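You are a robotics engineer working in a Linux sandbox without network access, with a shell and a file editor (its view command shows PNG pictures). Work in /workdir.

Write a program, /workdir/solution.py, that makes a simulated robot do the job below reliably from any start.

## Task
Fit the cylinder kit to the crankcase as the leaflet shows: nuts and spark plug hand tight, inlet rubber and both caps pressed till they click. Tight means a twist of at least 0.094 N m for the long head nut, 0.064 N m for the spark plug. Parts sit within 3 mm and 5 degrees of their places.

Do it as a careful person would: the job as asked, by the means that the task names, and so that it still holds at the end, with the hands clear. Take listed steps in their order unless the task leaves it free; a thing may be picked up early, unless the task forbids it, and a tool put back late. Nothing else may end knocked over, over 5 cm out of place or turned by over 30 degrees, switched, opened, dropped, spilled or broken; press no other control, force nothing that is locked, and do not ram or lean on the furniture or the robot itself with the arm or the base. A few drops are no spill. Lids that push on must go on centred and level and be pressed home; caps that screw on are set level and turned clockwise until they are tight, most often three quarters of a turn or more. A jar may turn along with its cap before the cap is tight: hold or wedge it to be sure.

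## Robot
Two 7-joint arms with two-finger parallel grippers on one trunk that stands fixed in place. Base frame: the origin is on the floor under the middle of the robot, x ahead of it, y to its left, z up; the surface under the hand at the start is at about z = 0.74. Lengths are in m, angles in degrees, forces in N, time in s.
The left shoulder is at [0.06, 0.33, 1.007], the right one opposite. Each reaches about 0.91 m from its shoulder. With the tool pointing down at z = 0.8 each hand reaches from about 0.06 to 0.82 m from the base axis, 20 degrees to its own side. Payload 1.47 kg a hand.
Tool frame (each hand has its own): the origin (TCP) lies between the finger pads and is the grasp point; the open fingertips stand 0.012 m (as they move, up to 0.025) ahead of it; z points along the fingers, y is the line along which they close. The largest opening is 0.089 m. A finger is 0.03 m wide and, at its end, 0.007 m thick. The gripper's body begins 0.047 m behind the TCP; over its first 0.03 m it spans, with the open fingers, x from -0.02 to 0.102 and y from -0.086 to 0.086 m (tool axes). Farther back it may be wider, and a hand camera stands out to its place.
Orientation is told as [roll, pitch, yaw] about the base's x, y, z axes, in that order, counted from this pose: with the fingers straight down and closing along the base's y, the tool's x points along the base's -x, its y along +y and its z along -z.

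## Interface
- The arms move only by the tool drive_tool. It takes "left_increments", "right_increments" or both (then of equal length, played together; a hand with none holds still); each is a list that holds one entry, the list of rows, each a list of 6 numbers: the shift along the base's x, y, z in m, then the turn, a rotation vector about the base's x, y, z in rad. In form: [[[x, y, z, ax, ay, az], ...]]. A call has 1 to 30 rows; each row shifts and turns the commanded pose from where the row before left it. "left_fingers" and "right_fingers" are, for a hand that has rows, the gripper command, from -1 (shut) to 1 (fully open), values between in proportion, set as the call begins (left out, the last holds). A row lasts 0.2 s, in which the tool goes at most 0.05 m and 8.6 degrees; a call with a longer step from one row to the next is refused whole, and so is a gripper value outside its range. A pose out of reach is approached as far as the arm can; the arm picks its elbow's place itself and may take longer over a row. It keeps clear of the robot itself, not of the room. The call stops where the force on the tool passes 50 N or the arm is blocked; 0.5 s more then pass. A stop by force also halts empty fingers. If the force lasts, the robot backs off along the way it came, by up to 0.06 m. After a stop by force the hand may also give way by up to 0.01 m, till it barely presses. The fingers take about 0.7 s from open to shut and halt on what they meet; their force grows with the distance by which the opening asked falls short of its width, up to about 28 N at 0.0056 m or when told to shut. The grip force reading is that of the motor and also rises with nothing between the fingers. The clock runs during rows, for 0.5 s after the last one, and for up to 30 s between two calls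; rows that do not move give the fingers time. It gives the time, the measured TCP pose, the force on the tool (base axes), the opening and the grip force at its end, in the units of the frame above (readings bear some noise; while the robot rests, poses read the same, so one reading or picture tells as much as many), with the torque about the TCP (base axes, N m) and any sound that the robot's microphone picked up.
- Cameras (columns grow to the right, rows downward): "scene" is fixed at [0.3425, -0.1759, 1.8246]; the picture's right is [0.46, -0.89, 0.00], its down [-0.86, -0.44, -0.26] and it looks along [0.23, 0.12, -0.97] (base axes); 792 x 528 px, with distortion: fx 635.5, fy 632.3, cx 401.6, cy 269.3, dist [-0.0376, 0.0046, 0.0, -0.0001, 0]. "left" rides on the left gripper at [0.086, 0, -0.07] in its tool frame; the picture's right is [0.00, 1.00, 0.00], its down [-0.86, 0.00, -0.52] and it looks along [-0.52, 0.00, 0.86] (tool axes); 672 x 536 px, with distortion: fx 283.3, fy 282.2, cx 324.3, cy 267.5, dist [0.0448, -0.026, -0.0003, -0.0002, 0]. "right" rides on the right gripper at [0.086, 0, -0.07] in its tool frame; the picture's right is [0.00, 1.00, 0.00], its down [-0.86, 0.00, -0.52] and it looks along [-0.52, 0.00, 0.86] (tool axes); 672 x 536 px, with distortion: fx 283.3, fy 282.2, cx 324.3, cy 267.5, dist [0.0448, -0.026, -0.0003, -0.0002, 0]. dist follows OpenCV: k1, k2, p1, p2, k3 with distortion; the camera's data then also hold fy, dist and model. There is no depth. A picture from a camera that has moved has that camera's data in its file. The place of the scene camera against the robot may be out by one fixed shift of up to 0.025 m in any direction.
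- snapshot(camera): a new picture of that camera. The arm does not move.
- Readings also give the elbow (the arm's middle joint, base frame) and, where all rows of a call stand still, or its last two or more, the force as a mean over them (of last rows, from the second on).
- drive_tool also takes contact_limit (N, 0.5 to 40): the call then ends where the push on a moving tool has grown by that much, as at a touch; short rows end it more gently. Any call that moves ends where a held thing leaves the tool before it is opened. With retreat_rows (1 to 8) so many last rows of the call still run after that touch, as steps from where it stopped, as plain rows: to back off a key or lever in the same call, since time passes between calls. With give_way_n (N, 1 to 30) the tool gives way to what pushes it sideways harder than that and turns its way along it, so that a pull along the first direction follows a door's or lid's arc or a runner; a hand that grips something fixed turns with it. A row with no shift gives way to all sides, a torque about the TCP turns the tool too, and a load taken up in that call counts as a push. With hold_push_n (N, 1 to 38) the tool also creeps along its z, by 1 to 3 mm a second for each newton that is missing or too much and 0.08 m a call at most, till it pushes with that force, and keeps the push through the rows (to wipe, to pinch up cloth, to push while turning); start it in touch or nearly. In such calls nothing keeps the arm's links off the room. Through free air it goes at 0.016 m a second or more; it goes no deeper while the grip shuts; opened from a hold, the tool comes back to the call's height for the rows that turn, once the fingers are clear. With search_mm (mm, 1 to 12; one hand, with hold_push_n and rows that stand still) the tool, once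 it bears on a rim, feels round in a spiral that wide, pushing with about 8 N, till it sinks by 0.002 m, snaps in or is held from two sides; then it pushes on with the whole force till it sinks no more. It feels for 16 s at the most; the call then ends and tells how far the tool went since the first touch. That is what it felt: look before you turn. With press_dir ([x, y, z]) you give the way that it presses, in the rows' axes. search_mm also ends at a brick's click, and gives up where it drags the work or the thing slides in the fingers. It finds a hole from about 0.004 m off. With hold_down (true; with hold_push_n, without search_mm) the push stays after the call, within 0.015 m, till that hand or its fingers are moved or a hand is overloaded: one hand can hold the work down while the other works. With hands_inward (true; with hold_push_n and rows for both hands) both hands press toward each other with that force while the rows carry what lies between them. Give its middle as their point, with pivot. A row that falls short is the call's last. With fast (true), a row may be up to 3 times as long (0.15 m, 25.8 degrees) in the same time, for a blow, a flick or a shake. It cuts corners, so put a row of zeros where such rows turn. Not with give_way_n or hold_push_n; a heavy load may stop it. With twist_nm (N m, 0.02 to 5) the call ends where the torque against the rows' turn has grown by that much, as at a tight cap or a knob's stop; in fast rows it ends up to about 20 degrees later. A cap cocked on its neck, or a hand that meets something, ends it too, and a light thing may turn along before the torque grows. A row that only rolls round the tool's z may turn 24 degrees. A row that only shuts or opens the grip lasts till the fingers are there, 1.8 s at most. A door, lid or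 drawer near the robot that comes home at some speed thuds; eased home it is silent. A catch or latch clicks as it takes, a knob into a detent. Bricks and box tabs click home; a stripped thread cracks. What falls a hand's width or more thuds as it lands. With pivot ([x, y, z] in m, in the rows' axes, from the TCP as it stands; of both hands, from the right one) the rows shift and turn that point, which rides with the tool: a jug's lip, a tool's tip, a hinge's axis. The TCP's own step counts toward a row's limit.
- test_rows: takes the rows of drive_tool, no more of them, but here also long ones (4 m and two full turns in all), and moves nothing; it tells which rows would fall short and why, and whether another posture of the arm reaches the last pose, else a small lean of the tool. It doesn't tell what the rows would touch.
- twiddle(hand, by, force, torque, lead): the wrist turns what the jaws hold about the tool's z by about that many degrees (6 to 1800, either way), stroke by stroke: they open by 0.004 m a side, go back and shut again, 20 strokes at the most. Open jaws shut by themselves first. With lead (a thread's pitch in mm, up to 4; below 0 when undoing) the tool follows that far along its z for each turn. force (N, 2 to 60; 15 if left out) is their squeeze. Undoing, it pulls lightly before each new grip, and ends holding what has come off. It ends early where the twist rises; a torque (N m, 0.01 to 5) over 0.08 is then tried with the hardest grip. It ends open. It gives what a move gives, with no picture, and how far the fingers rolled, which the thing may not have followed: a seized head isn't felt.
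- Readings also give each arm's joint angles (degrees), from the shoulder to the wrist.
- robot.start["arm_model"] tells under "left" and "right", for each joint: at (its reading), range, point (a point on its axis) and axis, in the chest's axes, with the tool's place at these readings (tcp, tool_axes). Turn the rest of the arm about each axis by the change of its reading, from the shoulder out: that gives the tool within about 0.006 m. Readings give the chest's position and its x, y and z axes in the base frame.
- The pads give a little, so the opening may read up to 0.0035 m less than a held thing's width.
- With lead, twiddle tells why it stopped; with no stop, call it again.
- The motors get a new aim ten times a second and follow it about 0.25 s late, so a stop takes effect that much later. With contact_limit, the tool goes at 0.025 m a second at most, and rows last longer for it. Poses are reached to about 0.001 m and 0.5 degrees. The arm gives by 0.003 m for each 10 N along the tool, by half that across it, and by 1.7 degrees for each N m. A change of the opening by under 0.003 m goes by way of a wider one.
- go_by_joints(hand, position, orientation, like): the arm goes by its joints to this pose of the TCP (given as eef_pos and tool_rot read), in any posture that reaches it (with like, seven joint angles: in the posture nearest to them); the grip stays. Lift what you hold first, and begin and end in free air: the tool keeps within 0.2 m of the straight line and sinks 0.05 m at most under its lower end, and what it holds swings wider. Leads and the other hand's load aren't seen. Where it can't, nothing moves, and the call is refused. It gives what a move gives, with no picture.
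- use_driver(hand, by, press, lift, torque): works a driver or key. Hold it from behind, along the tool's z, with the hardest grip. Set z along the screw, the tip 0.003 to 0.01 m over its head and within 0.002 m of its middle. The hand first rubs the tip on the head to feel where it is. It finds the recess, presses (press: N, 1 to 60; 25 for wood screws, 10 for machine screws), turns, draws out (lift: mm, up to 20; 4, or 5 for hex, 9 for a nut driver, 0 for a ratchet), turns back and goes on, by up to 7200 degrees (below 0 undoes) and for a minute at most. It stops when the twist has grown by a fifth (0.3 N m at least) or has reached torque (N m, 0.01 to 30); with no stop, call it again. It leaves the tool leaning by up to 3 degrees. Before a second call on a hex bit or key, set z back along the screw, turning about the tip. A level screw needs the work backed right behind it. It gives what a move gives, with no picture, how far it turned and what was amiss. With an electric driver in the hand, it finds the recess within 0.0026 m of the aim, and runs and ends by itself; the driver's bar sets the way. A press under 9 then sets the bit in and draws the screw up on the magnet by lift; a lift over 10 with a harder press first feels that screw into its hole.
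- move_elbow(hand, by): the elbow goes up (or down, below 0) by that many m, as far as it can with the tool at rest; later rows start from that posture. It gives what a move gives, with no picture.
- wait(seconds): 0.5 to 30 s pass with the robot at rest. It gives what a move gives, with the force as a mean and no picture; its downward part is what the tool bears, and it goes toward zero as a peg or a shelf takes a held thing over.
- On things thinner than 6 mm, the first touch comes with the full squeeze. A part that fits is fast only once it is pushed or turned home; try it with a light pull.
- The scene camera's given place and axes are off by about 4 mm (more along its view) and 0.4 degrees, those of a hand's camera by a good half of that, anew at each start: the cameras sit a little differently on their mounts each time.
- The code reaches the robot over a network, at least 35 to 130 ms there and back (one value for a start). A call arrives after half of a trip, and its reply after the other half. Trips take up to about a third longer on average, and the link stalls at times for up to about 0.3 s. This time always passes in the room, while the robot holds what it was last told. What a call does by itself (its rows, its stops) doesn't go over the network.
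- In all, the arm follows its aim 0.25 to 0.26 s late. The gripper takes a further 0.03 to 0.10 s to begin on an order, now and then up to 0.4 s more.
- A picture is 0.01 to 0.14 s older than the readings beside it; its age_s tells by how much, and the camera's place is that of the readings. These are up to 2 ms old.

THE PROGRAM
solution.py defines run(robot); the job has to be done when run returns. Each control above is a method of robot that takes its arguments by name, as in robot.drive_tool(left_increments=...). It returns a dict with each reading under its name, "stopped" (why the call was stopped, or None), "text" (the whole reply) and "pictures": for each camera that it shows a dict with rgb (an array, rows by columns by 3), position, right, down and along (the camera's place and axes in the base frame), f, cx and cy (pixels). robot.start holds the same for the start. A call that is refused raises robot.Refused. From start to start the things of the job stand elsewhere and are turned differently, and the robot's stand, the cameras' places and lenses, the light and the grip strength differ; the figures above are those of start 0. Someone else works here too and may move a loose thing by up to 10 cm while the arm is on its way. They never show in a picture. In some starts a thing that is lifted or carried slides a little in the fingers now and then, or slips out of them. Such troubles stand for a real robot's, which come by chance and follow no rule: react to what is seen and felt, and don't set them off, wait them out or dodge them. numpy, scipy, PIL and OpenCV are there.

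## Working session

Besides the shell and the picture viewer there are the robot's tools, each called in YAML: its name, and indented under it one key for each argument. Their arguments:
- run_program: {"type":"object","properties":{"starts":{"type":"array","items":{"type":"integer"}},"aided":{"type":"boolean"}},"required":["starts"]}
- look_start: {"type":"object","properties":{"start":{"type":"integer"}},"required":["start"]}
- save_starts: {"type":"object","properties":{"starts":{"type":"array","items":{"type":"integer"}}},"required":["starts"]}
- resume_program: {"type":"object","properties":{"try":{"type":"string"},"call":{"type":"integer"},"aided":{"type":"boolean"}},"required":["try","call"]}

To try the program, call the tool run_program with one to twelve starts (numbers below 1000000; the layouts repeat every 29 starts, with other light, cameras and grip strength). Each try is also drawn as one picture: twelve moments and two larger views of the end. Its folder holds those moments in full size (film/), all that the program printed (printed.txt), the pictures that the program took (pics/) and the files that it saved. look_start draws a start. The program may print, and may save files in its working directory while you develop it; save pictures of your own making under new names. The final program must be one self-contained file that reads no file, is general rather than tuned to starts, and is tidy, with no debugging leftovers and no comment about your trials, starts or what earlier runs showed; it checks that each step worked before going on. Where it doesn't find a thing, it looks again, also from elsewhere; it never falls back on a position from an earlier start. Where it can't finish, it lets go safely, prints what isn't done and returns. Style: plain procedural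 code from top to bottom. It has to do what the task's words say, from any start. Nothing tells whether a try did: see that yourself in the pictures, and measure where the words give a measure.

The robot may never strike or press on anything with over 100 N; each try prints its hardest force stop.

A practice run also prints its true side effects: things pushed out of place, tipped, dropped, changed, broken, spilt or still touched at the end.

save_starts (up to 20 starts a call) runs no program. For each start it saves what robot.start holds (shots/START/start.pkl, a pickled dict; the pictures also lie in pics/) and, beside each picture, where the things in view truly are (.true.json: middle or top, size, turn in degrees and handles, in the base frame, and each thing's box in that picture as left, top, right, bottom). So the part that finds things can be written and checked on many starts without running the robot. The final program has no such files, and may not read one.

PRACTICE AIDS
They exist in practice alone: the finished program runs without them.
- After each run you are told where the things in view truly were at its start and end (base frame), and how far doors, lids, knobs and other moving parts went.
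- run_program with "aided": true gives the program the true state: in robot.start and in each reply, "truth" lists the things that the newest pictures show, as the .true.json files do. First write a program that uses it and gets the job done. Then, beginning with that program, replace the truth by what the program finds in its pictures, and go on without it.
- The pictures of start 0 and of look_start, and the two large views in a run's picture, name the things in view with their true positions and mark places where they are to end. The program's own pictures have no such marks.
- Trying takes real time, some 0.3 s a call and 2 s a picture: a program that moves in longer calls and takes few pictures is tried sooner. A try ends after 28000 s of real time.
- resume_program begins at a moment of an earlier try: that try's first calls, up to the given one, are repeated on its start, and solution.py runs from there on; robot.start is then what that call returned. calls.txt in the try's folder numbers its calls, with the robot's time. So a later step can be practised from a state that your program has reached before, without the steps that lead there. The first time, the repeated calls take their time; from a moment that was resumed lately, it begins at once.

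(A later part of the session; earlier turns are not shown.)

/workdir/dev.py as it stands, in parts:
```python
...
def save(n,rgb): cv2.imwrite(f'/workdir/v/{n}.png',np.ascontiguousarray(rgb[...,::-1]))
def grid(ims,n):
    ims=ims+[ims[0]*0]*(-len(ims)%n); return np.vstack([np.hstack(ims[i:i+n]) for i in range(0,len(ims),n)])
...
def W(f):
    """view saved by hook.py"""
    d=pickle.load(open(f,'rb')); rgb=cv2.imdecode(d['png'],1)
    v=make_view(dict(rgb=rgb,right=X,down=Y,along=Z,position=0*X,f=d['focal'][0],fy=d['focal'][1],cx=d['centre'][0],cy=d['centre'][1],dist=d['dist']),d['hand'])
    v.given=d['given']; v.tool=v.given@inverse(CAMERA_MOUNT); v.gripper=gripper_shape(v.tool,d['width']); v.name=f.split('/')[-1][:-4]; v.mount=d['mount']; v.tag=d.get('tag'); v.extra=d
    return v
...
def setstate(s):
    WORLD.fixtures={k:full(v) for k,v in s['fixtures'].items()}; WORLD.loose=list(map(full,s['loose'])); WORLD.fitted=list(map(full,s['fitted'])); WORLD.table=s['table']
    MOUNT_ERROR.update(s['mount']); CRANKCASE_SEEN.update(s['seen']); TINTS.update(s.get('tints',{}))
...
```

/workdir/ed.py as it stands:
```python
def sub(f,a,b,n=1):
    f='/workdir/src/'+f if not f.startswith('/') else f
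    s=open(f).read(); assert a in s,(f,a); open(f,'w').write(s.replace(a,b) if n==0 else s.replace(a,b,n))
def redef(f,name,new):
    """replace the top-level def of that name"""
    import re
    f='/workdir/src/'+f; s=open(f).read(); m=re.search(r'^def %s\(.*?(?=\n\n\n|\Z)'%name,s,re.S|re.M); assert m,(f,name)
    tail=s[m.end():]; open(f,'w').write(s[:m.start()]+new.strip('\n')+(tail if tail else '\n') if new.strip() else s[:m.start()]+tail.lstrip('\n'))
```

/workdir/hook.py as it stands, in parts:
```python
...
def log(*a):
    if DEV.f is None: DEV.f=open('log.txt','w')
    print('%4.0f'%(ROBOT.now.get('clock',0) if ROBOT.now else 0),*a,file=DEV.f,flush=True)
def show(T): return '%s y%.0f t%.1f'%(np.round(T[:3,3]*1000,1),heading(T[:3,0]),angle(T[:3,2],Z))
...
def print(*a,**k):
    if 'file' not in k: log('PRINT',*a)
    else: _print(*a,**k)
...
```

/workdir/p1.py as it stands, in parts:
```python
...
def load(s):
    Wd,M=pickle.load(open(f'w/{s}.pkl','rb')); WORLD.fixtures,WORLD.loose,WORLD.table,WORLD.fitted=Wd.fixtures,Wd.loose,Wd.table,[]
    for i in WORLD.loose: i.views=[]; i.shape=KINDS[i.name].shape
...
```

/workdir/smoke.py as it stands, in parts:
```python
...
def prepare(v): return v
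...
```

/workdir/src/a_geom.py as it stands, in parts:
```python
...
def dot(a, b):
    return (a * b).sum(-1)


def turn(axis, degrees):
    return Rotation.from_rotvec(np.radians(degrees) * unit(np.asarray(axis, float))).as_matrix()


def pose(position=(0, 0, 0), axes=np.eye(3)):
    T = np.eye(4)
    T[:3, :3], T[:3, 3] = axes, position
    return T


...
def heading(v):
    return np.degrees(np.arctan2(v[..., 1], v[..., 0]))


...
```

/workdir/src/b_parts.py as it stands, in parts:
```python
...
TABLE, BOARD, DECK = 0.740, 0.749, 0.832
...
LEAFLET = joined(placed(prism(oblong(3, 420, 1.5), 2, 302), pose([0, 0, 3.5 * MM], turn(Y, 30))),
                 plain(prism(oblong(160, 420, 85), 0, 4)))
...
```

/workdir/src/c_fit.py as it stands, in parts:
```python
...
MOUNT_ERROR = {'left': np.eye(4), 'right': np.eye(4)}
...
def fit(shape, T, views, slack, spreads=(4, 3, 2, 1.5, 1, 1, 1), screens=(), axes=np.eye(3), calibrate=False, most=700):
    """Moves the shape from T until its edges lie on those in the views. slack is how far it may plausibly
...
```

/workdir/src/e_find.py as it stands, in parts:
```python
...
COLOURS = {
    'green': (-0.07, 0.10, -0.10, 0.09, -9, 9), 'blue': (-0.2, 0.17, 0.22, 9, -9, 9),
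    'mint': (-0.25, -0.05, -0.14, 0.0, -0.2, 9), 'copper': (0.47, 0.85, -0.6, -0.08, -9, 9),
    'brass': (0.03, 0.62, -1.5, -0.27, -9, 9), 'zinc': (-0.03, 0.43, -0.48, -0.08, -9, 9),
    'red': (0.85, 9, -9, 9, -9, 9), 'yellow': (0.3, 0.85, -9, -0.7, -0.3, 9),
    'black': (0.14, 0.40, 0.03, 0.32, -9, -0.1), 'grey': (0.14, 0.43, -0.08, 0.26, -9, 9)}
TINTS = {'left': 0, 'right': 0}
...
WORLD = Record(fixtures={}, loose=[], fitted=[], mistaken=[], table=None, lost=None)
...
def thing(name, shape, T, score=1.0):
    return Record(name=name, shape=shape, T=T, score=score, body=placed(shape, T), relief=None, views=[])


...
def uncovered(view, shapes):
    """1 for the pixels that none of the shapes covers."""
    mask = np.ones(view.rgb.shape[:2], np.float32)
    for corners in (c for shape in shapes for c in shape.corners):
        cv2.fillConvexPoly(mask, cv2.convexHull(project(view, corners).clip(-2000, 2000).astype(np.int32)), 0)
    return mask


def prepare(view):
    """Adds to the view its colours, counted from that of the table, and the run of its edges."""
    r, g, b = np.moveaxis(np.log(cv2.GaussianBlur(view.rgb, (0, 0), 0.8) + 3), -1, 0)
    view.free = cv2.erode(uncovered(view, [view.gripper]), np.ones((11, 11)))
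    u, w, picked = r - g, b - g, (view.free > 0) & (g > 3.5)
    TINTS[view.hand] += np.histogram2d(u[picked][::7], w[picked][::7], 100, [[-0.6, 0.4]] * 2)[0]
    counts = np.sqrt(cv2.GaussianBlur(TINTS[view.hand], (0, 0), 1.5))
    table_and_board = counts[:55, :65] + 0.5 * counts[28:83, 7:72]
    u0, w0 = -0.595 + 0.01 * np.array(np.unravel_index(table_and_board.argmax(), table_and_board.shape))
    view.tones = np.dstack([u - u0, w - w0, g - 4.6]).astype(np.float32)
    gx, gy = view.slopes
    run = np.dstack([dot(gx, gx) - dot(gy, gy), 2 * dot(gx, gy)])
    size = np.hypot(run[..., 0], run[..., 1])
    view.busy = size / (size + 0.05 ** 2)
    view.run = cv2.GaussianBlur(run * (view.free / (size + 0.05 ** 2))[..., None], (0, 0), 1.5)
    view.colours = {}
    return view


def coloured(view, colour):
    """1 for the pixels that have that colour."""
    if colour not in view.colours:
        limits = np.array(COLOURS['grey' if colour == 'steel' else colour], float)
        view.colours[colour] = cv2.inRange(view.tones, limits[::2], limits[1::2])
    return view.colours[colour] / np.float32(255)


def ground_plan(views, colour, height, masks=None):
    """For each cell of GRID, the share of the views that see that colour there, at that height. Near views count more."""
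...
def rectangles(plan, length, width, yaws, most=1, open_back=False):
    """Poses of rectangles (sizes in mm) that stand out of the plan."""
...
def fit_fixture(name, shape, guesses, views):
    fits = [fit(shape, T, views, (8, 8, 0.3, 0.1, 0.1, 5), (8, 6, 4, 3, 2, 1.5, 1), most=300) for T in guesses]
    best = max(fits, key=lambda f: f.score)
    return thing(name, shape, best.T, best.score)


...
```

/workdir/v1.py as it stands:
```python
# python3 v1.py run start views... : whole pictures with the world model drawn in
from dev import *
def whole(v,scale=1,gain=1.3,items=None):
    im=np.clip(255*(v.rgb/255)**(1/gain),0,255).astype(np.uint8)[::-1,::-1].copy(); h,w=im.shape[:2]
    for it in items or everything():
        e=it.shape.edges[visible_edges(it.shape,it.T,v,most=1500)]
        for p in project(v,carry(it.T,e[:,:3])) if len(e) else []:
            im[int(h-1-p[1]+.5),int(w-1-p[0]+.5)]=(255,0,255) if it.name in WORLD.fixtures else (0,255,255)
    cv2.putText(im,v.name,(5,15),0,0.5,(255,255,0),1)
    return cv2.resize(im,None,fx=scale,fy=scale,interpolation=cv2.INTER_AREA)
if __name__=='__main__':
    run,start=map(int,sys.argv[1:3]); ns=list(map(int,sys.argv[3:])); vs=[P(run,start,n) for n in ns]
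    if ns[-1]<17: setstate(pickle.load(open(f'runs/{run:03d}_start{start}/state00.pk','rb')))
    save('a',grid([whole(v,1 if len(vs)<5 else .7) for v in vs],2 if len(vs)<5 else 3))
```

run_program:
  starts: [87,88,89,90,91,92,93,94,95,96,97,98]

```text
start 87: the program ran to its end; ended at 105 s after 69 calls; force stops 0; side effects: none; picture: runs/026_start87/film.png
truly, at the start (base frame, m): crankcase stand middle [0.493, 0.044, 0.833], turned -175.0 degrees; hollow dowel middle [0.568, 0.254, 0.757], turned -180.0 degrees; hollow dowel middle [0.541, 0.223, 0.757], turned 34.0 degrees; green base gasket middle [0.461, 0.225, 0.758], turned -91.0 degrees; cylinder barrel middle [0.679, 0.247, 0.791], turned 92.0 degrees; copper head gasket middle [0.513, 0.338, 0.758], turned -91.0 degrees; cylinder head middle [0.449, -0.37, 0.758], turned -176.0 degrees; head washer middle [0.44, -0.148, 0.758], turned -91.0 degrees; head washer middle [0.44, -0.19, 0.758], turned -91.0 degrees; head washer middle [0.439, -0.232, 0.758], turned -91.0 degrees; head washer middle [0.439, -0.274, 0.758], turned -91.0 degrees; reed valve block middle [0.444, 0.432, 0.756], turned 179.0 degrees; long head nut middle [0.714, -0.219, 0.753], turned -165.0 degrees; long head nut middle [0.461, -0.063, 0.753], turned 179.0 degrees; long head nut middle [0.66, -0.418, 0.753], turned 37.0 degrees; long head nut middle [0.43, -0.081, 0.753], turned -15.0 degrees
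truly, at the end (base frame, m): crankcase stand middle [0.493, 0.044, 0.833], turned -175.0 degrees; hollow dowel middle [0.568, 0.254, 0.757], turned -180.0 degrees; hollow dowel middle [0.541, 0.223, 0.757], turned 34.0 degrees; green base gasket middle [0.461, 0.225, 0.758], turned -91.0 degrees; cylinder barrel middle [0.679, 0.247, 0.791], turned 92.0 degrees; copper head gasket middle [0.513, 0.338, 0.758], turned -91.0 degrees; cylinder head middle [0.449, -0.37, 0.758], turned -176.0 degrees; head washer middle [0.44, -0.148, 0.758], turned -91.0 degrees; head washer middle [0.44, -0.19, 0.758], turned -91.0 degrees; head washer middle [0.439, -0.232, 0.758], turned -91.0 degrees; head washer middle [0.439, -0.274, 0.758], turned -91.0 degrees; reed valve block middle [0.444, 0.432, 0.756], turned 179.0 degrees; long head nut middle [0.714, -0.219, 0.753], turned -165.0 degrees; long head nut middle [0.461, -0.063, 0.753], turned 179.0 degrees; long head nut middle [0.66, -0.418, 0.753], turned 37.0 degrees; long head nut middle [0.43, -0.081, 0.753], turned -15.0 degrees

start 88: the program ran to its end; ended at 106 s after 69 calls; force stops 0; side effects: none; picture: runs/026_start88/film.png
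truly, at the start (base frame, m): crankcase stand middle [0.574, 0.007, 0.833], turned -83.0 degrees; hollow dowel middle [0.458, 0.085, 0.748], turned -94.0 degrees; hollow dowel middle [0.413, 0.239, 0.748], turned 167.0 degrees; green base gasket middle [0.518, 0.21, 0.758], turned -90.0 degrees; cylinder barrel middle [0.72, 0.194, 0.791], turned -24.0 degrees; copper head gasket middle [0.568, 0.324, 0.758], turned -90.0 degrees; cylinder head middle [0.676, -0.394, 0.758], turned -23.0 degrees; head washer middle [0.495, -0.16, 0.758], turned -90.0 degrees; head washer middle [0.495, -0.202, 0.758], turned -90.0 degrees; head washer middle [0.495, -0.244, 0.758], turned -90.0 degrees; head washer middle [0.495, -0.286, 0.758], turned -90.0 degrees; reed valve block middle [0.474, 0.316, 0.765], turned -144.0 degrees; long head nut middle [0.434, -0.137, 0.753], turned -23.0 degrees; long head nut middle [0.775, -0.291, 0.753], turned 146.0 degrees; long head nut middle [0.742, -0.154, 0.762], turned 135.0 degrees; long head nut middle [0.518, -0.339, 0.762], turned -5.0 degrees
truly, at the end (base frame, m): crankcase stand middle [0.574, 0.007, 0.833], turned -83.0 degrees; hollow dowel middle [0.458, 0.085, 0.748], turned -94.0 degrees; cylinder barrel middle [0.72, 0.194, 0.791], turned -24.0 degrees; cylinder head middle [0.676, -0.394, 0.758], turned -23.0 degrees; head washer middle [0.495, -0.16, 0.758], turned -90.0 degrees; head washer middle [0.495, -0.202, 0.758], turned -90.0 degrees; head washer middle [0.495, -0.244, 0.758], turned -90.0 degrees; head washer middle [0.495, -0.286, 0.758], turned -90.0 degrees; reed valve block middle [0.474, 0.316, 0.765], turned -144.0 degrees; long head nut middle [0.434, -0.137, 0.753], turned -23.0 degrees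; long head nut middle [0.775, -0.291, 0.753], turned 146.0 degrees; long head nut middle [0.742, -0.154, 0.762], turned 135.0 degrees; long head nut middle [0.518, -0.339, 0.762], turned -5.0 degrees; spark plug middle [0.752, -0.022, 0.772], turned 101.0 degrees; red plug cap middle [0.554, -0.238, 0.774], turned 94.0 degrees; yellow dust cap middle [0.834, -0.365, 0.746], turned -75.0 degrees

start 89: the program ran to its end; ended at 110 s after 69 calls; force stops 0; side effects: none; picture: runs/026_start89/film.png
truly, at the start (base frame, m): crankcase stand middle [0.471, 0.125, 0.833], turned -102.0 degrees; hollow dowel middle [0.404, 0.436, 0.748], turned 95.0 degrees; hollow dowel middle [0.51, 0.508, 0.748], turned -61.0 degrees; green base gasket middle [0.468, 0.31, 0.758], turned -90.0 degrees; cylinder barrel middle [0.68, 0.386, 0.791], turned -83.0 degrees; copper head gasket middle [0.518, 0.424, 0.758], turned -90.0 degrees; cylinder head middle [0.478, -0.258, 0.761], turned -164.0 degrees; head washer middle [0.423, -0.064, 0.758], turned -90.0 degrees; head washer middle [0.423, -0.106, 0.758], turned -90.0 degrees; head washer middle [0.424, -0.148, 0.758], turned -90.0 degrees; head washer middle [0.424, -0.19, 0.758], turned -90.0 degrees; reed valve block middle [0.724, 0.479, 0.756], turned 140.0 degrees; long head nut middle [0.462, -0.007, 0.753], turned -90.0 degrees; long head nut middle [0.523, -0.173, 0.762], turned -18.0 degrees; long head nut middle [0.505, -0.034, 0.762], turned 138.0 degrees; long head nut middle [0.663, 0.135, 0.753], turned -13.0 degrees
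truly, at the end (base frame, m): crankcase stand middle [0.471, 0.125, 0.833], turned -102.0 degrees; hollow dowel middle [0.51, 0.508, 0.748], turned -61.0 degrees; green base gasket middle [0.468, 0.31, 0.758], turned -90.0 degrees; cylinder barrel middle [0.68, 0.386, 0.791], turned -83.0 degrees; copper head gasket middle [0.518, 0.424, 0.758], turned -90.0 degrees; cylinder head middle [0.478, -0.258, 0.761], turned -164.0 degrees; head washer middle [0.423, -0.064, 0.758], turned -90.0 degrees; head washer middle [0.423, -0.106, 0.758], turned -90.0 degrees; head washer middle [0.424, -0.148, 0.758], turned -90.0 degrees; head washer middle [0.424, -0.19, 0.758], turned -90.0 degrees; reed valve block middle [0.724, 0.479, 0.756], turned 140.0 degrees; long head nut middle [0.462, -0.007, 0.753], turned -90.0 degrees; long head nut middle [0.523, -0.173, 0.762], turned -18.0 degrees; long head nut middle [0.505, -0.034, 0.762], turned 138.0 degrees; long head nut middle [0.663, 0.135, 0.753], turned -13.0 degrees; spark plug middle [0.671, -0.294, 0.772], turned -101.0 degrees

start 90: the program ran to its end; ended at 104 s after 69 calls; force stops 0; side effects: none; picture: runs/026_start90/film.png
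truly, at the start (base frame, m): crankcase stand middle [0.56, -0.023, 0.833], turned -1.0 degrees; hollow dowel middle [0.507, 0.403, 0.748], turned -143.0 degrees; hollow dowel middle [0.617, 0.125, 0.748], turned 124.0 degrees; green base gasket middle [0.518, 0.21, 0.758], turned -90.0 degrees; cylinder barrel middle [0.729, 0.164, 0.791], turned 82.0 degrees; copper head gasket middle [0.568, 0.324, 0.758], turned -90.0 degrees; cylinder head middle [0.806, -0.319, 0.753], turned -88.0 degrees; head washer middle [0.495, -0.16, 0.758], turned -90.0 degrees; head washer middle [0.495, -0.202, 0.758], turned -90.0 degrees; head washer middle [0.495, -0.244, 0.758], turned -90.0 degrees; head washer middle [0.495, -0.286, 0.758], turned -90.0 degrees; reed valve block middle [0.648, 0.418, 0.756], turned 126.0 degrees; long head nut middle [0.755, 0.086, 0.753], turned -161.0 degrees; long head nut middle [0.467, -0.249, 0.762], turned 164.0 degrees; long head nut middle [0.455, -0.133, 0.753], turned -57.0 degrees; long head nut middle [0.465, -0.286, 0.762], turned 33.0 degrees
truly, at the end (base frame, m): crankcase stand middle [0.56, -0.023, 0.833], turned -1.0 degrees; hollow dowel middle [0.507, 0.403, 0.748], turned -143.0 degrees; hollow dowel middle [0.617, 0.125, 0.748], turned 124.0 degrees; green base gasket middle [0.518, 0.21, 0.758], turned -90.0 degrees; cylinder barrel middle [0.729, 0.164, 0.791], turned 82.0 degrees; copper head gasket middle [0.568, 0.324, 0.758], turned -90.0 degrees; cylinder head middle [0.806, -0.319, 0.753], turned -88.0 degrees; head washer middle [0.495, -0.16, 0.758], turned -90.0 degrees; head washer middle [0.495, -0.202, 0.758], turned -90.0 degrees; head washer middle [0.495, -0.244, 0.758], turned -90.0 degrees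; head washer middle [0.495, -0.286, 0.758], turned -90.0 degrees; reed valve block middle [0.648, 0.418, 0.756], turned 126.0 degrees; long head nut middle [0.755, 0.086, 0.753], turned -161.0 degrees; long head nut middle [0.467, -0.249, 0.762], turned 164.0 degrees; long head nut middle [0.455, -0.133, 0.753], turned -57.0 degrees; long head nut middle [0.465, -0.286, 0.762], turned 33.0 degrees

start 91: the program ran to its end; ended at 101 s after 69 calls; force stops 0; side effects: none; picture: runs/026_start91/film.png
truly, at the start (base frame, m): crankcase stand middle [0.521, 0.064, 0.833], turned -129.0 degrees; hollow dowel middle [0.455, 0.304, 0.748], turned 18.0 degrees; hollow dowel middle [0.434, 0.469, 0.748], turned 153.0 degrees; green base gasket middle [0.518, 0.26, 0.758], turned -90.0 degrees; cylinder barrel middle [0.682, 0.245, 0.791], turned -93.0 degrees; copper head gasket middle [0.568, 0.374, 0.758], turned -90.0 degrees; cylinder head middle [0.738, -0.164, 0.763], turned -81.0 degrees; head washer middle [0.495, -0.11, 0.758], turned -90.0 degrees; head washer middle [0.495, -0.152, 0.758], turned -90.0 degrees; head washer middle [0.495, -0.194, 0.758], turned -90.0 degrees; head washer middle [0.495, -0.236, 0.758], turned -90.0 degrees; reed valve block middle [0.527, 0.476, 0.756], turned 5.0 degrees; long head nut middle [0.622, -0.352, 0.753], turned 35.0 degrees; long head nut middle [0.461, -0.322, 0.753], turned -161.0 degrees; long head nut middle [0.818, -0.27, 0.753], turned 75.0 degrees; long head nut middle [0.697, -0.386, 0.753], turned 45.0 degrees
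truly, at the end (base frame, m): crankcase stand middle [0.521, 0.064, 0.833], turned -129.0 degrees; hollow dowel middle [0.455, 0.304, 0.748], turned 18.0 degrees; hollow dowel middle [0.434, 0.469, 0.748], turned 153.0 degrees; green base gasket middle [0.518, 0.26, 0.758], turned -90.0 degrees; cylinder barrel middle [0.682, 0.245, 0.791], turned -93.0 degrees; copper head gasket middle [0.568, 0.374, 0.758], turned -90.0 degrees; cylinder head middle [0.738, -0.164, 0.763], turned -81.0 degrees; head washer middle [0.495, -0.11, 0.758], turned -90.0 degrees; head washer middle [0.495, -0.152, 0.758], turned -90.0 degrees; head washer middle [0.495, -0.194, 0.758], turned -90.0 degrees; reed valve block middle [0.527, 0.476, 0.756], turned 5.0 degrees; long head nut middle [0.622, -0.352, 0.753], turned 35.0 degrees; long head nut middle [0.461, -0.322, 0.753], turned -161.0 degrees; long head nut middle [0.818, -0.27, 0.753], turned 75.0 degrees; long head nut middle [0.697, -0.386, 0.753], turned 45.0 degrees; spark plug middle [0.764, -0.028, 0.772], turned 12.0 degrees

start 92: the program ran to its end; ended at 101 s after 66 calls; force stops 0; side effects: none; picture: runs/026_start92/film.png
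truly, at the start (base frame, m): crankcase stand middle [0.633, 0.097, 0.833], turned -86.0 degrees; hollow dowel middle [0.506, 0.399, 0.757], turned -36.0 degrees; hollow dowel middle [0.607, 0.495, 0.748], turned -100.0 degrees; green base gasket middle [0.557, 0.303, 0.758], turned -90.0 degrees; cylinder barrel middle [0.668, 0.275, 0.791], turned 80.0 degrees; copper head gasket middle [0.607, 0.417, 0.758], turned -90.0 degrees; cylinder head middle [0.789, -0.195, 0.758], turned -52.0 degrees; head washer middle [0.495, -0.06, 0.758], turned -90.0 degrees; head washer middle [0.495, -0.102, 0.758], turned -90.0 degrees; head washer middle [0.495, -0.144, 0.758], turned -90.0 degrees; head washer middle [0.495, -0.186, 0.758], turned -90.0 degrees; reed valve block middle [0.724, 0.383, 0.76], turned -16.0 degrees; long head nut middle [0.757, 0.154, 0.753], turned -1.0 degrees; long head nut middle [0.492, 0.017, 0.753], turned 170.0 degrees; long head nut middle [0.517, -0.283, 0.753], turned -106.0 degrees; long head nut middle [0.421, -0.082, 0.753], turned 0.0 degrees
truly, at the end (base frame, m): crankcase stand middle [0.633, 0.097, 0.833], turned -86.0 degrees; hollow dowel middle [0.506, 0.399, 0.757], turned -36.0 degrees; hollow dowel middle [0.607, 0.495, 0.748], turned -100.0 degrees; green base gasket middle [0.557, 0.303, 0.758], turned -90.0 degrees; cylinder barrel middle [0.668, 0.275, 0.791], turned 80.0 degrees; copper head gasket middle [0.607, 0.417, 0.758], turned -90.0 degrees; cylinder head middle [0.789, -0.195, 0.758], turned -52.0 degrees; head washer middle [0.495, -0.06, 0.758], turned -90.0 degrees; head washer middle [0.495, -0.102, 0.758], turned -90.0 degrees; head washer middle [0.495, -0.144, 0.758], turned -90.0 degrees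; head washer middle [0.495, -0.186, 0.758], turned -90.0 degrees; reed valve block middle [0.724, 0.383, 0.76], turned -16.0 degrees; long head nut middle [0.757, 0.154, 0.753], turned -1.0 degrees; long head nut middle [0.492, 0.017, 0.753], turned 170.0 degrees; long head nut middle [0.517, -0.283, 0.753], turned -106.0 degrees; long head nut middle [0.421, -0.082, 0.753], turned 0.0 degrees

start 93: the program ran to its end; ended at 103 s after 69 calls; force stops 0; side effects: none; picture: runs/026_start93/film.png
truly, at the start (base frame, m): crankcase stand middle [0.41, 0.08, 0.833], turned -85.0 degrees; hollow dowel middle [0.562, 0.224, 0.757], turned -48.0 degrees; hollow dowel middle [0.323, 0.207, 0.757], turned -121.0 degrees; green base gasket middle [0.368, 0.26, 0.758], turned -90.0 degrees; cylinder barrel middle [0.531, 0.5, 0.785], turned -20.0 degrees; copper head gasket middle [0.418, 0.374, 0.758], turned -90.0 degrees; cylinder head middle [0.453, -0.382, 0.758], turned -117.0 degrees; head washer middle [0.353, -0.148, 0.758], turned -93.0 degrees; head washer middle [0.351, -0.19, 0.758], turned -93.0 degrees; head washer middle [0.349, -0.232, 0.758], turned -93.0 degrees; head washer middle [0.346, -0.274, 0.758], turned -93.0 degrees; reed valve block middle [0.628, 0.359, 0.756], turned -120.0 degrees; long head nut middle [0.645, -0.35, 0.753], turned -85.0 degrees; long head nut middle [0.306, 0.037, 0.753], turned 129.0 degrees; long head nut middle [0.262, -0.204, 0.753], turned 82.0 degrees; long head nut middle [0.418, -0.227, 0.762], turned 12.0 degrees
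truly, at the end (base frame, m): crankcase stand middle [0.41, 0.08, 0.833], turned -85.0 degrees; hollow dowel middle [0.562, 0.224, 0.757], turned -48.0 degrees; hollow dowel middle [0.323, 0.207, 0.757], turned -121.0 degrees; green base gasket middle [0.368, 0.26, 0.758], turned -90.0 degrees; cylinder barrel middle [0.531, 0.5, 0.785], turned -20.0 degrees; copper head gasket middle [0.418, 0.374, 0.758], turned -90.0 degrees; cylinder head middle [0.453, -0.382, 0.758], turned -117.0 degrees; head washer middle [0.353, -0.148, 0.758], turned -93.0 degrees; head washer middle [0.351, -0.19, 0.758], turned -93.0 degrees; head washer middle [0.349, -0.232, 0.758], turned -93.0 degrees; head washer middle [0.346, -0.274, 0.758], turned -93.0 degrees; reed valve block middle [0.628, 0.359, 0.756], turned -120.0 degrees; long head nut middle [0.645, -0.35, 0.753], turned -85.0 degrees; long head nut middle [0.306, 0.037, 0.753], turned 129.0 degrees; long head nut middle [0.262, -0.204, 0.753], turned 82.0 degrees; long head nut middle [0.418, -0.227, 0.762], turned 12.0 degrees

start 94: the program ran to its end; ended at 102 s after 66 calls; force stops 0; side effects: none; picture: runs/026_start94/film.png
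truly, at the start (base frame, m): crankcase stand middle [0.648, 0.097, 0.833], turned -78.0 degrees; hollow dowel middle [0.643, 0.524, 0.748], turned 84.0 degrees; hollow dowel middle [0.796, 0.434, 0.748], turned 109.0 degrees; green base gasket middle [0.468, 0.31, 0.758], turned -90.0 degrees; cylinder barrel middle [0.462, 0.173, 0.782], turned -63.0 degrees; copper head gasket middle [0.518, 0.424, 0.758], turned -90.0 degrees; cylinder head middle [0.588, -0.091, 0.768], turned 179.0 degrees; head washer middle [0.445, -0.06, 0.758], turned -90.0 degrees; head washer middle [0.445, -0.102, 0.758], turned -90.0 degrees; head washer middle [0.445, -0.144, 0.758], turned -90.0 degrees; head washer middle [0.445, -0.186, 0.758], turned -90.0 degrees; reed valve block middle [0.433, 0.435, 0.765], turned -121.0 degrees; long head nut middle [0.612, -0.284, 0.753], turned -133.0 degrees; long head nut middle [0.38, -0.033, 0.753], turned -61.0 degrees; long head nut middle [0.524, 0.057, 0.753], turned 176.0 degrees; long head nut middle [0.47, 0.03, 0.753], turned -134.0 degrees
truly, at the end (base frame, m): crankcase stand middle [0.648, 0.097, 0.833], turned -78.0 degrees; hollow dowel middle [0.643, 0.524, 0.748], turned 84.0 degrees; hollow dowel middle [0.796, 0.434, 0.748], turned 109.0 degrees; green base gasket middle [0.468, 0.31, 0.758], turned -90.0 degrees; cylinder barrel middle [0.462, 0.173, 0.782], turned -63.0 degrees; copper head gasket middle [0.518, 0.424, 0.758], turned -90.0 degrees; cylinder head middle [0.588, -0.091, 0.768], turned 179.0 degrees; head washer middle [0.445, -0.06, 0.758], turned -90.0 degrees; head washer middle [0.445, -0.102, 0.758], turned -90.0 degrees; head washer middle [0.445, -0.144, 0.758], turned -90.0 degrees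; head washer middle [0.445, -0.186, 0.758], turned -90.0 degrees; reed valve block middle [0.433, 0.435, 0.765], turned -121.0 degrees; long head nut middle [0.612, -0.284, 0.753], turned -133.0 degrees; long head nut middle [0.38, -0.033, 0.753], turned -61.0 degrees; long head nut middle [0.524, 0.057, 0.753], turned 176.0 degrees; long head nut middle [0.47, 0.03, 0.753], turned -134.0 degrees

start 95: the program ran to its end; ended at 106 s after 69 calls; force stops 0; side effects: none; picture: runs/026_start95/film.png
truly, at the start (base frame, m): crankcase stand middle [0.505, 0.005, 0.833], turned 174.0 degrees; hollow dowel middle [0.629, 0.336, 0.748], turned 179.0 degrees; hollow dowel middle [0.535, 0.399, 0.748], turned 24.0 degrees; green base gasket middle [0.359, 0.208, 0.758], turned -93.0 degrees; cylinder barrel middle [0.48, 0.209, 0.791], turned -93.0 degrees; copper head gasket middle [0.414, 0.319, 0.758], turned -93.0 degrees; cylinder head middle [0.465, -0.187, 0.766], turned -72.0 degrees; head washer middle [0.345, -0.16, 0.758], turned -90.0 degrees; head washer middle [0.345, -0.202, 0.758], turned -90.0 degrees; head washer middle [0.345, -0.244, 0.758], turned -90.0 degrees; head washer middle [0.345, -0.286, 0.758], turned -90.0 degrees; reed valve block middle [0.293, 0.271, 0.756], turned -70.0 degrees; long head nut middle [0.287, -0.293, 0.753], turned -175.0 degrees; long head nut middle [0.298, 0.095, 0.753], turned -81.0 degrees; long head nut middle [0.59, -0.101, 0.753], turned 74.0 degrees; long head nut middle [0.354, 0.101, 0.753], turned -110.0 degrees
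truly, at the end (base frame, m): crankcase stand middle [0.505, 0.005, 0.833], turned 174.0 degrees; hollow dowel middle [0.629, 0.336, 0.748], turned 179.0 degrees; hollow dowel middle [0.535, 0.399, 0.748], turned 24.0 degrees; green base gasket middle [0.359, 0.208, 0.758], turned -93.0 degrees; cylinder barrel middle [0.48, 0.209, 0.791], turned -93.0 degrees; cylinder head middle [0.465, -0.187, 0.766], turned -72.0 degrees; head washer middle [0.345, -0.16, 0.758], turned -90.0 degrees; head washer middle [0.345, -0.202, 0.758], turned -90.0 degrees; head washer middle [0.345, -0.244, 0.758], turned -90.0 degrees; head washer middle [0.345, -0.286, 0.758], turned -90.0 degrees; reed valve block middle [0.293, 0.271, 0.756], turned -70.0 degrees; long head nut middle [0.287, -0.293, 0.753], turned -175.0 degrees; long head nut middle [0.298, 0.095, 0.753], turned -81.0 degrees; long head nut middle [0.59, -0.101, 0.753], turned 74.0 degrees; long head nut middle [0.354, 0.101, 0.753], turned -110.0 degrees; spark plug middle [0.512, -0.395, 0.772], turned 177.0 degrees

start 96: the program ran to its end; ended at 101 s after 69 calls; force stops 0; side effects: none; picture: runs/026_start96/film.png
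truly, at the start (base frame, m): crankcase stand middle [0.508, 0.149, 0.833], turned 37.0 degrees; hollow dowel middle [0.751, 0.479, 0.748], turned 46.0 degrees; hollow dowel middle [0.364, 0.215, 0.748], turned -142.0 degrees; green base gasket middle [0.368, 0.36, 0.758], turned -90.0 degrees; cylinder barrel middle [0.535, 0.357, 0.791], turned -175.0 degrees; copper head gasket middle [0.418, 0.474, 0.758], turned -90.0 degrees; cylinder head middle [0.47, -0.063, 0.766], turned -113.0 degrees; head washer middle [0.345, -0.01, 0.758], turned -90.0 degrees; head washer middle [0.345, -0.052, 0.758], turned -90.0 degrees; head washer middle [0.345, -0.094, 0.758], turned -90.0 degrees; head washer middle [0.345, -0.136, 0.758], turned -90.0 degrees; reed valve block middle [0.403, 0.567, 0.756], turned -102.0 degrees; long head nut middle [0.628, 0.007, 0.753], turned 36.0 degrees; long head nut middle [0.377, -0.249, 0.753], turned 137.0 degrees; long head nut middle [0.361, 0.172, 0.753], turned 80.0 degrees; long head nut middle [0.657, -0.147, 0.753], turned 96.0 degrees
truly, at the end (base frame, m): crankcase stand middle [0.508, 0.149, 0.833], turned 37.0 degrees; hollow dowel middle [0.751, 0.479, 0.748], turned 46.0 degrees; hollow dowel middle [0.364, 0.215, 0.748], turned -142.0 degrees; green base gasket middle [0.368, 0.36, 0.758], turned -90.0 degrees; cylinder barrel middle [0.535, 0.357, 0.791], turned -175.0 degrees; copper head gasket middle [0.418, 0.474, 0.758], turned -90.0 degrees; cylinder head middle [0.47, -0.063, 0.766], turned -113.0 degrees; head washer middle [0.345, -0.01, 0.758], turned -90.0 degrees; head washer middle [0.345, -0.052, 0.758], turned -90.0 degrees; head washer middle [0.345, -0.094, 0.758], turned -90.0 degrees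; head washer middle [0.345, -0.136, 0.758], turned -90.0 degrees; reed valve block middle [0.403, 0.567, 0.756], turned -102.0 degrees; long head nut middle [0.628, 0.007, 0.753], turned 36.0 degrees; long head nut middle [0.377, -0.249, 0.753], turned 137.0 degrees; long head nut middle [0.361, 0.172, 0.753], turned 80.0 degrees; long head nut middle [0.657, -0.147, 0.753], turned 96.0 degrees

start 97: the program ran to its end; ended at 102 s after 69 calls; force stops 0; side effects: none; picture: runs/026_start97/film.png
truly, at the start (base frame, m): crankcase stand middle [0.43, 0.122, 0.833], turned 2.0 degrees; hollow dowel middle [0.358, 0.246, 0.748], turned -128.0 degrees; hollow dowel middle [0.614, 0.464, 0.757], turned 166.0 degrees; green base gasket middle [0.418, 0.31, 0.758], turned -90.0 degrees; cylinder barrel middle [0.616, 0.278, 0.791], turned -169.0 degrees; copper head gasket middle [0.468, 0.424, 0.758], turned -90.0 degrees; cylinder head middle [0.7, -0.229, 0.753], turned -114.0 degrees; head washer middle [0.395, -0.06, 0.758], turned -90.0 degrees; head washer middle [0.395, -0.102, 0.758], turned -90.0 degrees; head washer middle [0.395, -0.144, 0.758], turned -90.0 degrees; head washer middle [0.395, -0.186, 0.758], turned -90.0 degrees; reed valve block middle [0.556, 0.503, 0.758], turned 45.0 degrees; long head nut middle [0.331, -0.121, 0.753], turned -150.0 degrees; long head nut middle [0.489, -0.033, 0.762], turned 101.0 degrees; long head nut middle [0.563, 0.109, 0.753], turned -171.0 degrees; long head nut middle [0.364, -0.018, 0.753], turned -127.0 degrees
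truly, at the end (base frame, m): crankcase stand middle [0.43, 0.122, 0.833], turned 2.0 degrees; hollow dowel middle [0.358, 0.246, 0.748], turned -128.0 degrees; hollow dowel middle [0.614, 0.464, 0.757], turned 166.0 degrees; green base gasket middle [0.418, 0.31, 0.758], turned -90.0 degrees; cylinder barrel middle [0.616, 0.278, 0.791], turned -169.0 degrees; copper head gasket middle [0.468, 0.424, 0.758], turned -90.0 degrees; cylinder head middle [0.7, -0.229, 0.753], turned -114.0 degrees; head washer middle [0.395, -0.06, 0.758], turned -90.0 degrees; head washer middle [0.395, -0.102, 0.758], turned -90.0 degrees; head washer middle [0.395, -0.144, 0.758], turned -90.0 degrees; head washer middle [0.395, -0.186, 0.758], turned -90.0 degrees; reed valve block middle [0.556, 0.503, 0.758], turned 45.0 degrees; long head nut middle [0.331, -0.121, 0.753], turned -150.0 degrees; long head nut middle [0.489, -0.033, 0.762], turned 101.0 degrees; long head nut middle [0.563, 0.109, 0.753], turned -171.0 degrees; long head nut middle [0.364, -0.018, 0.753], turned -127.0 degrees

start 98: the program ran to its end; ended at 107 s after 69 calls; force stops 0; side effects: none; picture: runs/026_start98/film.png
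truly, at the start (base frame, m): crankcase stand middle [0.563, 0.012, 0.833], turned -90.0 degrees; hollow dowel middle [0.442, 0.04, 0.748], turned -51.0 degrees; hollow dowel middle [0.799, 0.317, 0.748], turned -79.0 degrees; green base gasket middle [0.46, 0.207, 0.758], turned -89.0 degrees; cylinder barrel middle [0.656, 0.194, 0.791], turned -124.0 degrees; copper head gasket middle [0.507, 0.322, 0.758], turned -89.0 degrees; cylinder head middle [0.568, -0.157, 0.766], turned -105.0 degrees; head washer middle [0.445, -0.16, 0.758], turned -90.0 degrees; head washer middle [0.445, -0.202, 0.758], turned -90.0 degrees; head washer middle [0.445, -0.244, 0.758], turned -90.0 degrees; head washer middle [0.445, -0.286, 0.758], turned -90.0 degrees; reed valve block middle [0.532, 0.194, 0.765], turned -98.0 degrees; long head nut middle [0.378, -0.31, 0.753], turned -51.0 degrees; long head nut middle [0.456, -0.428, 0.753], turned 83.0 degrees; long head nut middle [0.404, 0.0, 0.753], turned -62.0 degrees; long head nut middle [0.378, -0.276, 0.753], turned -66.0 degrees
truly, at the end (base frame, m): crankcase stand middle [0.563, 0.012, 0.833], turned -90.0 degrees; hollow dowel middle [0.442, 0.04, 0.748], turned -51.0 degrees; hollow dowel middle [0.799, 0.317, 0.748], turned -79.0 degrees; green base gasket middle [0.46, 0.207, 0.758], turned -89.0 degrees; cylinder barrel middle [0.656, 0.194, 0.791], turned -124.0 degrees; copper head gasket middle [0.507, 0.322, 0.758], turned -89.0 degrees; cylinder head middle [0.568, -0.157, 0.766], turned -105.0 degrees; head washer middle [0.445, -0.16, 0.758], turned -90.0 degrees; head washer middle [0.445, -0.202, 0.758], turned -90.0 degrees; head washer middle [0.445, -0.244, 0.758], turned -90.0 degrees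; head washer middle [0.445, -0.286, 0.758], turned -90.0 degrees; reed valve block middle [0.532, 0.194, 0.765], turned -98.0 degrees; long head nut middle [0.378, -0.31, 0.753], turned -51.0 degrees; long head nut middle [0.456, -0.428, 0.753], turned 83.0 degrees; long head nut middle [0.404, 0.0, 0.753], turned -62.0 degrees; long head nut middle [0.378, -0.276, 0.753], turned -66.0 degrees
```

```bash
cd /workdir && export OMP_NUM_THREADS=1 OPENBLAS_NUM_THREADS=1 && cat runs/026_start*/log.txt | cut -c1-100; cat > f7.py <<'EOF'
# fixtures on new-style surveys
from dev import *
def views_of(s):
    d=sorted(glob.glob(f'runs/0[2-9][0-9]_start{s}'))[-1]; fs=sorted(glob.glob(d+'/0*.pkl'))[:20]; vs=[]
    for f in fs:
        v=W(f)
        if v.extra['state']['loose']: break
        vs.append(prepare(v))
    return vs,[v for v in vs if not v.extra['state']['fixtures']]
def reset():
    TINTS.update(left=0,right=0); WORLD.fixtures.clear(); WORLD.loose.clear(); WORLD.fitted.clear(); MOUNT_ERROR.update(left=np.eye(4),right=np.eye(4))
if __name__=='__main__':
  for s in map(int,sys.argv[1:]):
    d=sorted(glob.glob(f'runs/0[2-9][0-9]_start{s}'))[-1]; reset(); vs,ov=views_of(s); setstate(pickle.load(open(d+'/state00.pk','rb'))); o=[]
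    for n in ('left board','right board'):
        it=WORLD.fixtures[n]; T=it.T if it.T[0,0]>0 else it.T@pose(axes=turn(Z,180))
        o.append('%s%s'%(n[0],'' if it.T[0,0]>0 else ' FLIPPED'))
        for yaw in (0,180):
            f=fit(it.shape,T@pose(axes=turn(Z,yaw)),vs,(8,8,.3,.1,.1,5),(2,1.5,1),most=300); o.append('%.2f/%.0f'%(f.score,f.evidence))
    L=WORLD.fixtures['leaflet']; t=WORLD.table
    print(s,*o,'leaflet %.2f dx %.3f dy %.3f yaw %.0f'%(L.score,L.T[0,3]-t.front,L.T[1,3]-t.left,heading(L.T[:3,0])),'table %.3f %.3f %.3f'%(t.front,t.left,t.right),flush=True)
EOF
python3 f7.py 87 88 89 90 91 92 > o1.txt & python3 f7.py 93 94 95 96 97 98 66 > o2.txt; wait; cat o1.txt o2.txt
```

```text
 105 survey crank 0.72 leafl 0.82 left  0.57 right 0.68 |  | missing ['dowel', 'base gasket', 'barre
 106 survey crank 0.73 leafl 0.89 left  0.54 right 0.68 |  | missing ['dowel', 'base gasket', 'barre
 109 survey crank 0.69 leafl 0.85 left  0.55 right 0.60 |  | missing ['dowel', 'base gasket', 'barre
 103 survey crank 0.72 leafl 0.77 left  0.55 right 0.61 |  | missing ['dowel', 'base gasket', 'barre
 101 survey crank 0.70 leafl 0.80 left  0.50 right 0.57 |  | missing ['dowel', 'base gasket', 'barre
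 100 survey crank 0.66 leafl 0.85 left  0.51 right 0.67 |  | missing ['dowel', 'base gasket', 'barre
 102 survey crank 0.68 leafl 0.82 left  0.67 right 0.69 |  | missing ['dowel', 'base gasket', 'barre
 102 survey crank 0.64 leafl 0.79 left  0.59 right 0.58 |  | missing ['dowel', 'base gasket', 'barre
 106 survey crank 0.75 leafl 0.78 left  0.44 right 0.65 |  | missing ['dowel', 'base gasket', 'barre
 101 survey crank 0.71 leafl 0.35 left  0.49 right 0.62 |  | missing ['dowel', 'base gasket', 'barre
 102 survey crank 0.72 leafl 0.37 left  0.59 right 0.66 |  | missing ['dowel', 'base gasket', 'barre
 107 survey crank 0.73 leafl 0.79 left  0.56 right 0.62 |  | missing ['dowel', 'base gasket', 'barre
87 l 0.57/1788 0.35/968 r 0.68/1801 0.46/938 leaflet 0.82 dx 0.435 dy -0.470 yaw 5 table 0.351 0.449 -0.739
88 l 0.54/1761 0.34/992 r 0.68/1974 0.47/992 leaflet 0.89 dx 0.673 dy -0.728 yaw 2 table 0.150 0.635 -0.742
89 l 0.55/1438 0.38/827 r 0.60/1738 0.40/784 leaflet 0.85 dx 0.418 dy -0.450 yaw -3 table 0.348 0.554 -0.643
90 l 0.55/1509 0.36/842 r 0.61/1979 0.44/1050 leaflet 0.77 dx 0.429 dy -0.439 yaw 8 table 0.402 0.449 -0.742
91 l 0.51/1456 0.39/990 r 0.56/1665 0.37/700 leaflet 0.80 dx 0.413 dy -0.452 yaw 5 table 0.402 0.500 -0.691
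92 l 0.51/849 0.41/611 r 0.67/2307 0.41/995 leaflet 0.85 dx 0.432 dy -0.439 yaw 7 table 0.399 0.554 -0.643
93 l 0.67/2057 0.48/1282 r 0.69/1932 0.49/1089 leaflet 0.82 dx 0.390 dy -0.430 yaw 4 table 0.246 0.497 -0.703
94 l 0.60/1102 0.43/628 r 0.58/2027 0.43/1214 leaflet 0.79 dx 0.437 dy -0.438 yaw -8 table 0.351 0.548 -0.643
95 l FLIPPED 0.47/1484 0.44/1213 r 0.65/1976 0.45/1157 leaflet 0.78 dx 0.412 dy -0.439 yaw -3 table 0.249 0.449 -0.742
96 l 0.49/910 0.42/721 r 0.63/1970 0.47/1164 leaflet 0.35 dx 0.444 dy -0.386 yaw -1 table 0.252 0.599 -0.592
97 l 0.60/1511 0.41/927 r 0.67/1936 0.43/918 leaflet 0.37 dx 0.464 dy -0.572 yaw 14 table 0.300 0.551 -0.640
98 l 0.56/1739 0.35/971 r 0.63/1673 0.45/892 leaflet 0.79 dx 0.433 dy -0.423 yaw 8 table 0.351 0.449 -0.739
66 l FLIPPED 0.45/1185 0.46/1018 r 0.66/1589 0.48/983 leaflet 0.80 dx 0.412 dy -0.439 yaw -3 table 0.249 0.449 -0.742
```

```bash
cd /workdir && export OMP_NUM_THREADS=1 OPENBLAS_NUM_THREADS=1 && python3 - <<'EOF'
from f7 import *
ims=[]
for s in (88,96,97):
    reset(); vs,ov=views_of(s)
    g=ground_plan(ov,'green',TABLE); grey=ground_plan(ov,'grey',BOARD); b=ground_plan(ov,'blue',BOARD)
    ims.append(np.uint8(np.clip(np.dstack([grey,g,b]),0,1)*255)[::-1,::-1])
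    v=ov[5]; ims.append(cv2.resize(np.uint8(v.rgb[::-1,::-1]),(376,300),interpolation=cv2.INTER_AREA))
    v=ov[8]; ims.append(cv2.resize(np.uint8(v.rgb[::-1,::-1]),(376,300),interpolation=cv2.INTER_AREA))
save('a',np.vstack([np.hstack([i[:300] for i in ims[k:k+3]]) for k in (0,3,6)]))
EOF
```

```text
(no output)
```

View /workdir/v/a.png

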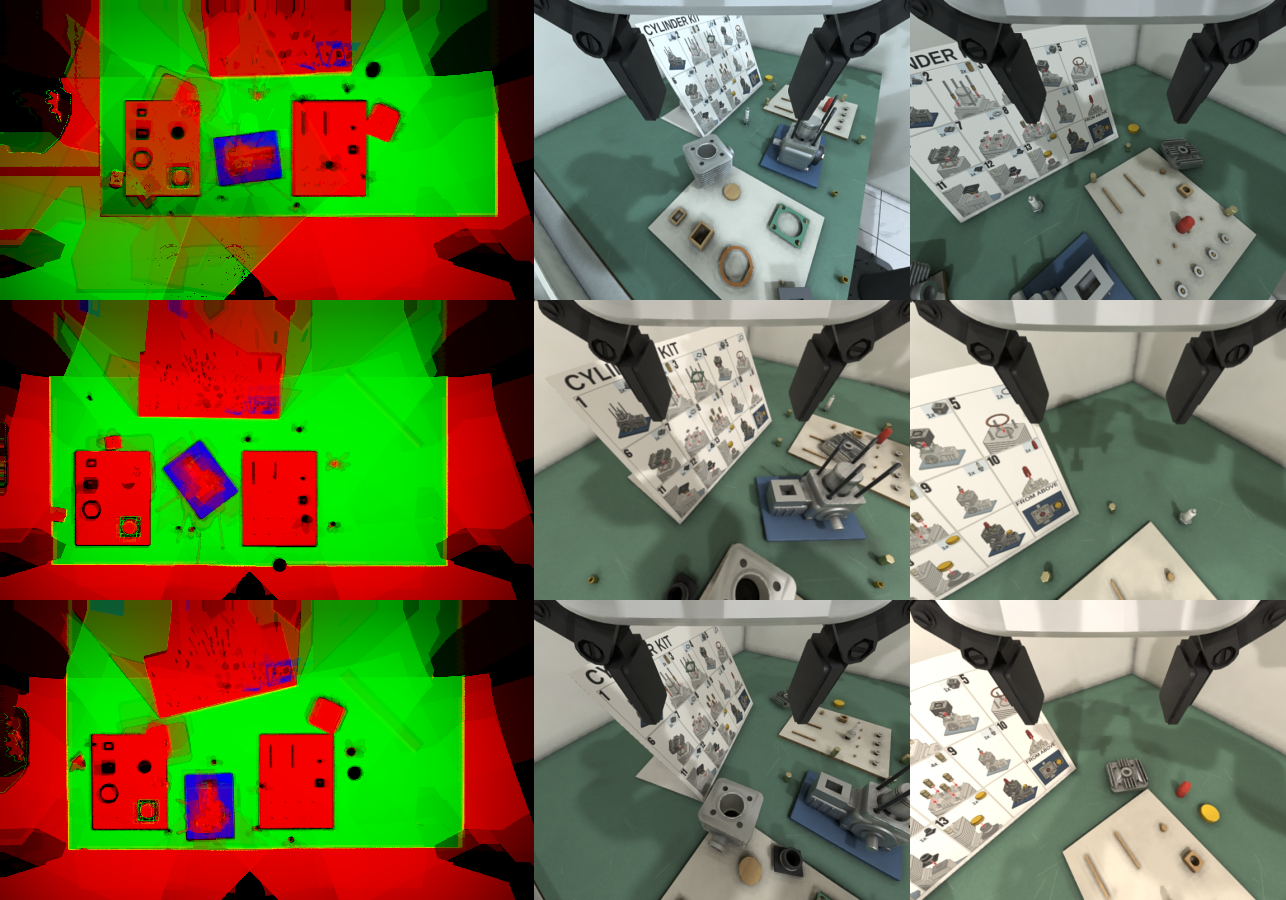

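```bash
cd /workdir && export OMP_NUM_THREADS=1 OPENBLAS_NUM_THREADS=1 && python3 - <<'EOF'
from ed import *
redef('e_find.py','prepare','''
def prepare(view):
    """Adds to the view its colours and the run of its edges, and counts its colours toward the camera's tint."""
    r, g, b = np.moveaxis(np.log(cv2.GaussianBlur(view.rgb, (0, 0), 0.8) + 3), -1, 0)
    view.tones, view.colours = np.dstack([r - g, b - g, g]), {}
    view.free = cv2.erode(uncovered(view, [view.gripper]), np.ones((11, 11)))
    u, w, _ = view.tones[(view.free > 0) & (g > 3.5)][::7].T
    TINTS[view.hand] += np.histogram2d(u, w, 100, [[-0.6, 0.4]] * 2)[0]
    gx, gy = view.slopes
    run = np.dstack([dot(gx, gx) - dot(gy, gy), 2 * dot(gx, gy)])
    size = np.hypot(run[..., 0], run[..., 1])
    view.busy = size / (size + 0.05 ** 2)
    view.run = cv2.GaussianBlur(run * (view.free / (size + 0.05 ** 2))[..., None], (0, 0), 1.5)
    return view


def table_tone(hand):
    """The table's colour in that hand's camera: the commonest one that has the boards' colour beside it."""
    counts = np.sqrt(cv2.GaussianBlur(TINTS[hand], (0, 0), 1.5))
    both = counts[:55, :65] * counts[28:83, 7:72]
    return np.r_[-0.595 + 0.01 * np.array(np.unravel_index(both.argmax(), both.shape)), 4.6]
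''')
sub('e_find.py',"limits = np.array(COLOURS['grey' if colour == 'steel' else colour], float)","limits = COLOURS['grey' if colour == 'steel' else colour] + table_tone(view.hand).repeat(2)")
EOF
python3 - <<'EOF'
from f7 import *
from v1 import whole
ims=[]
for s in list(range(87,99))+[59,61,62,66]:
    reset(); vs,ov=views_of(s); o=[]
    for h in ('left','right'):
        c=np.sqrt(cv2.GaussianBlur(TINTS[h],(0,0),1.5)); a=c[:55,:65]+0.5*c[28:83,7:72]; old=-0.595+0.01*np.array(np.unravel_index(a.argmax(),a.shape))
        o+=[old.round(2),(table_tone(h)[:2]-old).round(2)]
    print(s,*o)
    if s in (96,97):
        green=ground_plan(ov,'green',TABLE); grey=ground_plan(ov,'grey',BOARD)
        sheets=rectangles(grey+ground_plan(ov,'blue',BOARD)-green,80,420,range(-40,41,3),4,open_back=True)
        sheets=[T@pose([-0.048,0,TABLE]) for T in sheets if T[0,3]>0.55]; print([show(T) for T in sheets])
        it=fit_fixture('leaflet',LEAFLET,sheets[:1],ov); print(it.score,show(it.T))
        ims+=[whole(ov[k],.7,items=[thing('leaflet',LEAFLET,sheets[0])]) for k in (2,5,8)]
save('a',grid(ims,3))
EOF
```

```text
87 [-0.3  -0.12] [0.01 0.  ] [-0.3  -0.12] [0. 0.]
88 [-0.34 -0.09] [0.   0.01] [-0.31 -0.13] [0. 0.]
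89 [-0.28 -0.12] [0.01 0.  ] [-0.32 -0.12] [0.01 0.  ]
90 [-0.21 -0.16] [0. 0.] [-0.25 -0.16] [0.01 0.  ]
91 [-0.28 -0.1 ] [0.01 0.  ] [-0.3  -0.12] [0.01 0.  ]
92 [-0.24 -0.18] [0.   0.01] [-0.24 -0.18] [0. 0.]
93 [-0.27 -0.12] [0. 0.] [-0.3  -0.14] [0. 0.]
94 [-0.22 -0.18] [0.01 0.  ] [-0.24 -0.16] [0. 0.]
95 [-0.28 -0.18] [0. 0.] [-0.27 -0.18] [0.   0.01]
96 [-0.24 -0.18] [0. 0.] [-0.24 -0.19] [0.   0.01]
['pos [687.  122.8 740. ] yaw -1.0 tilt 0.0']
0.29532359375983597 pos [694.6 124.1 739.1] yaw -1.2 tilt 0.2
97 [-0.25 -0.18] [0. 0.] [-0.2 -0.2] [0. 0.]
['pos [733.4  59.4 740. ] yaw 14.0 tilt 0.0']
0.3020740274014891 pos [740.3  63.3 740.1] yaw 14.2 tilt 0.1
98 [-0.25 -0.12] [0. 0.] [-0.27 -0.1 ] [0. 0.]
59 [-0.18 -0.2 ] [0. 0.] [-0.24 -0.18] [0.   0.01]
61 [-0.21 -0.2 ] [0. 0.] [-0.24 -0.19] [0. 0.]
62 [-0.24 -0.15] [0. 0.] [-0.24 -0.2 ] [0. 0.]
66 [-0.26 -0.18] [0.   0.01] [-0.25 -0.15] [0.01 0.  ]
```

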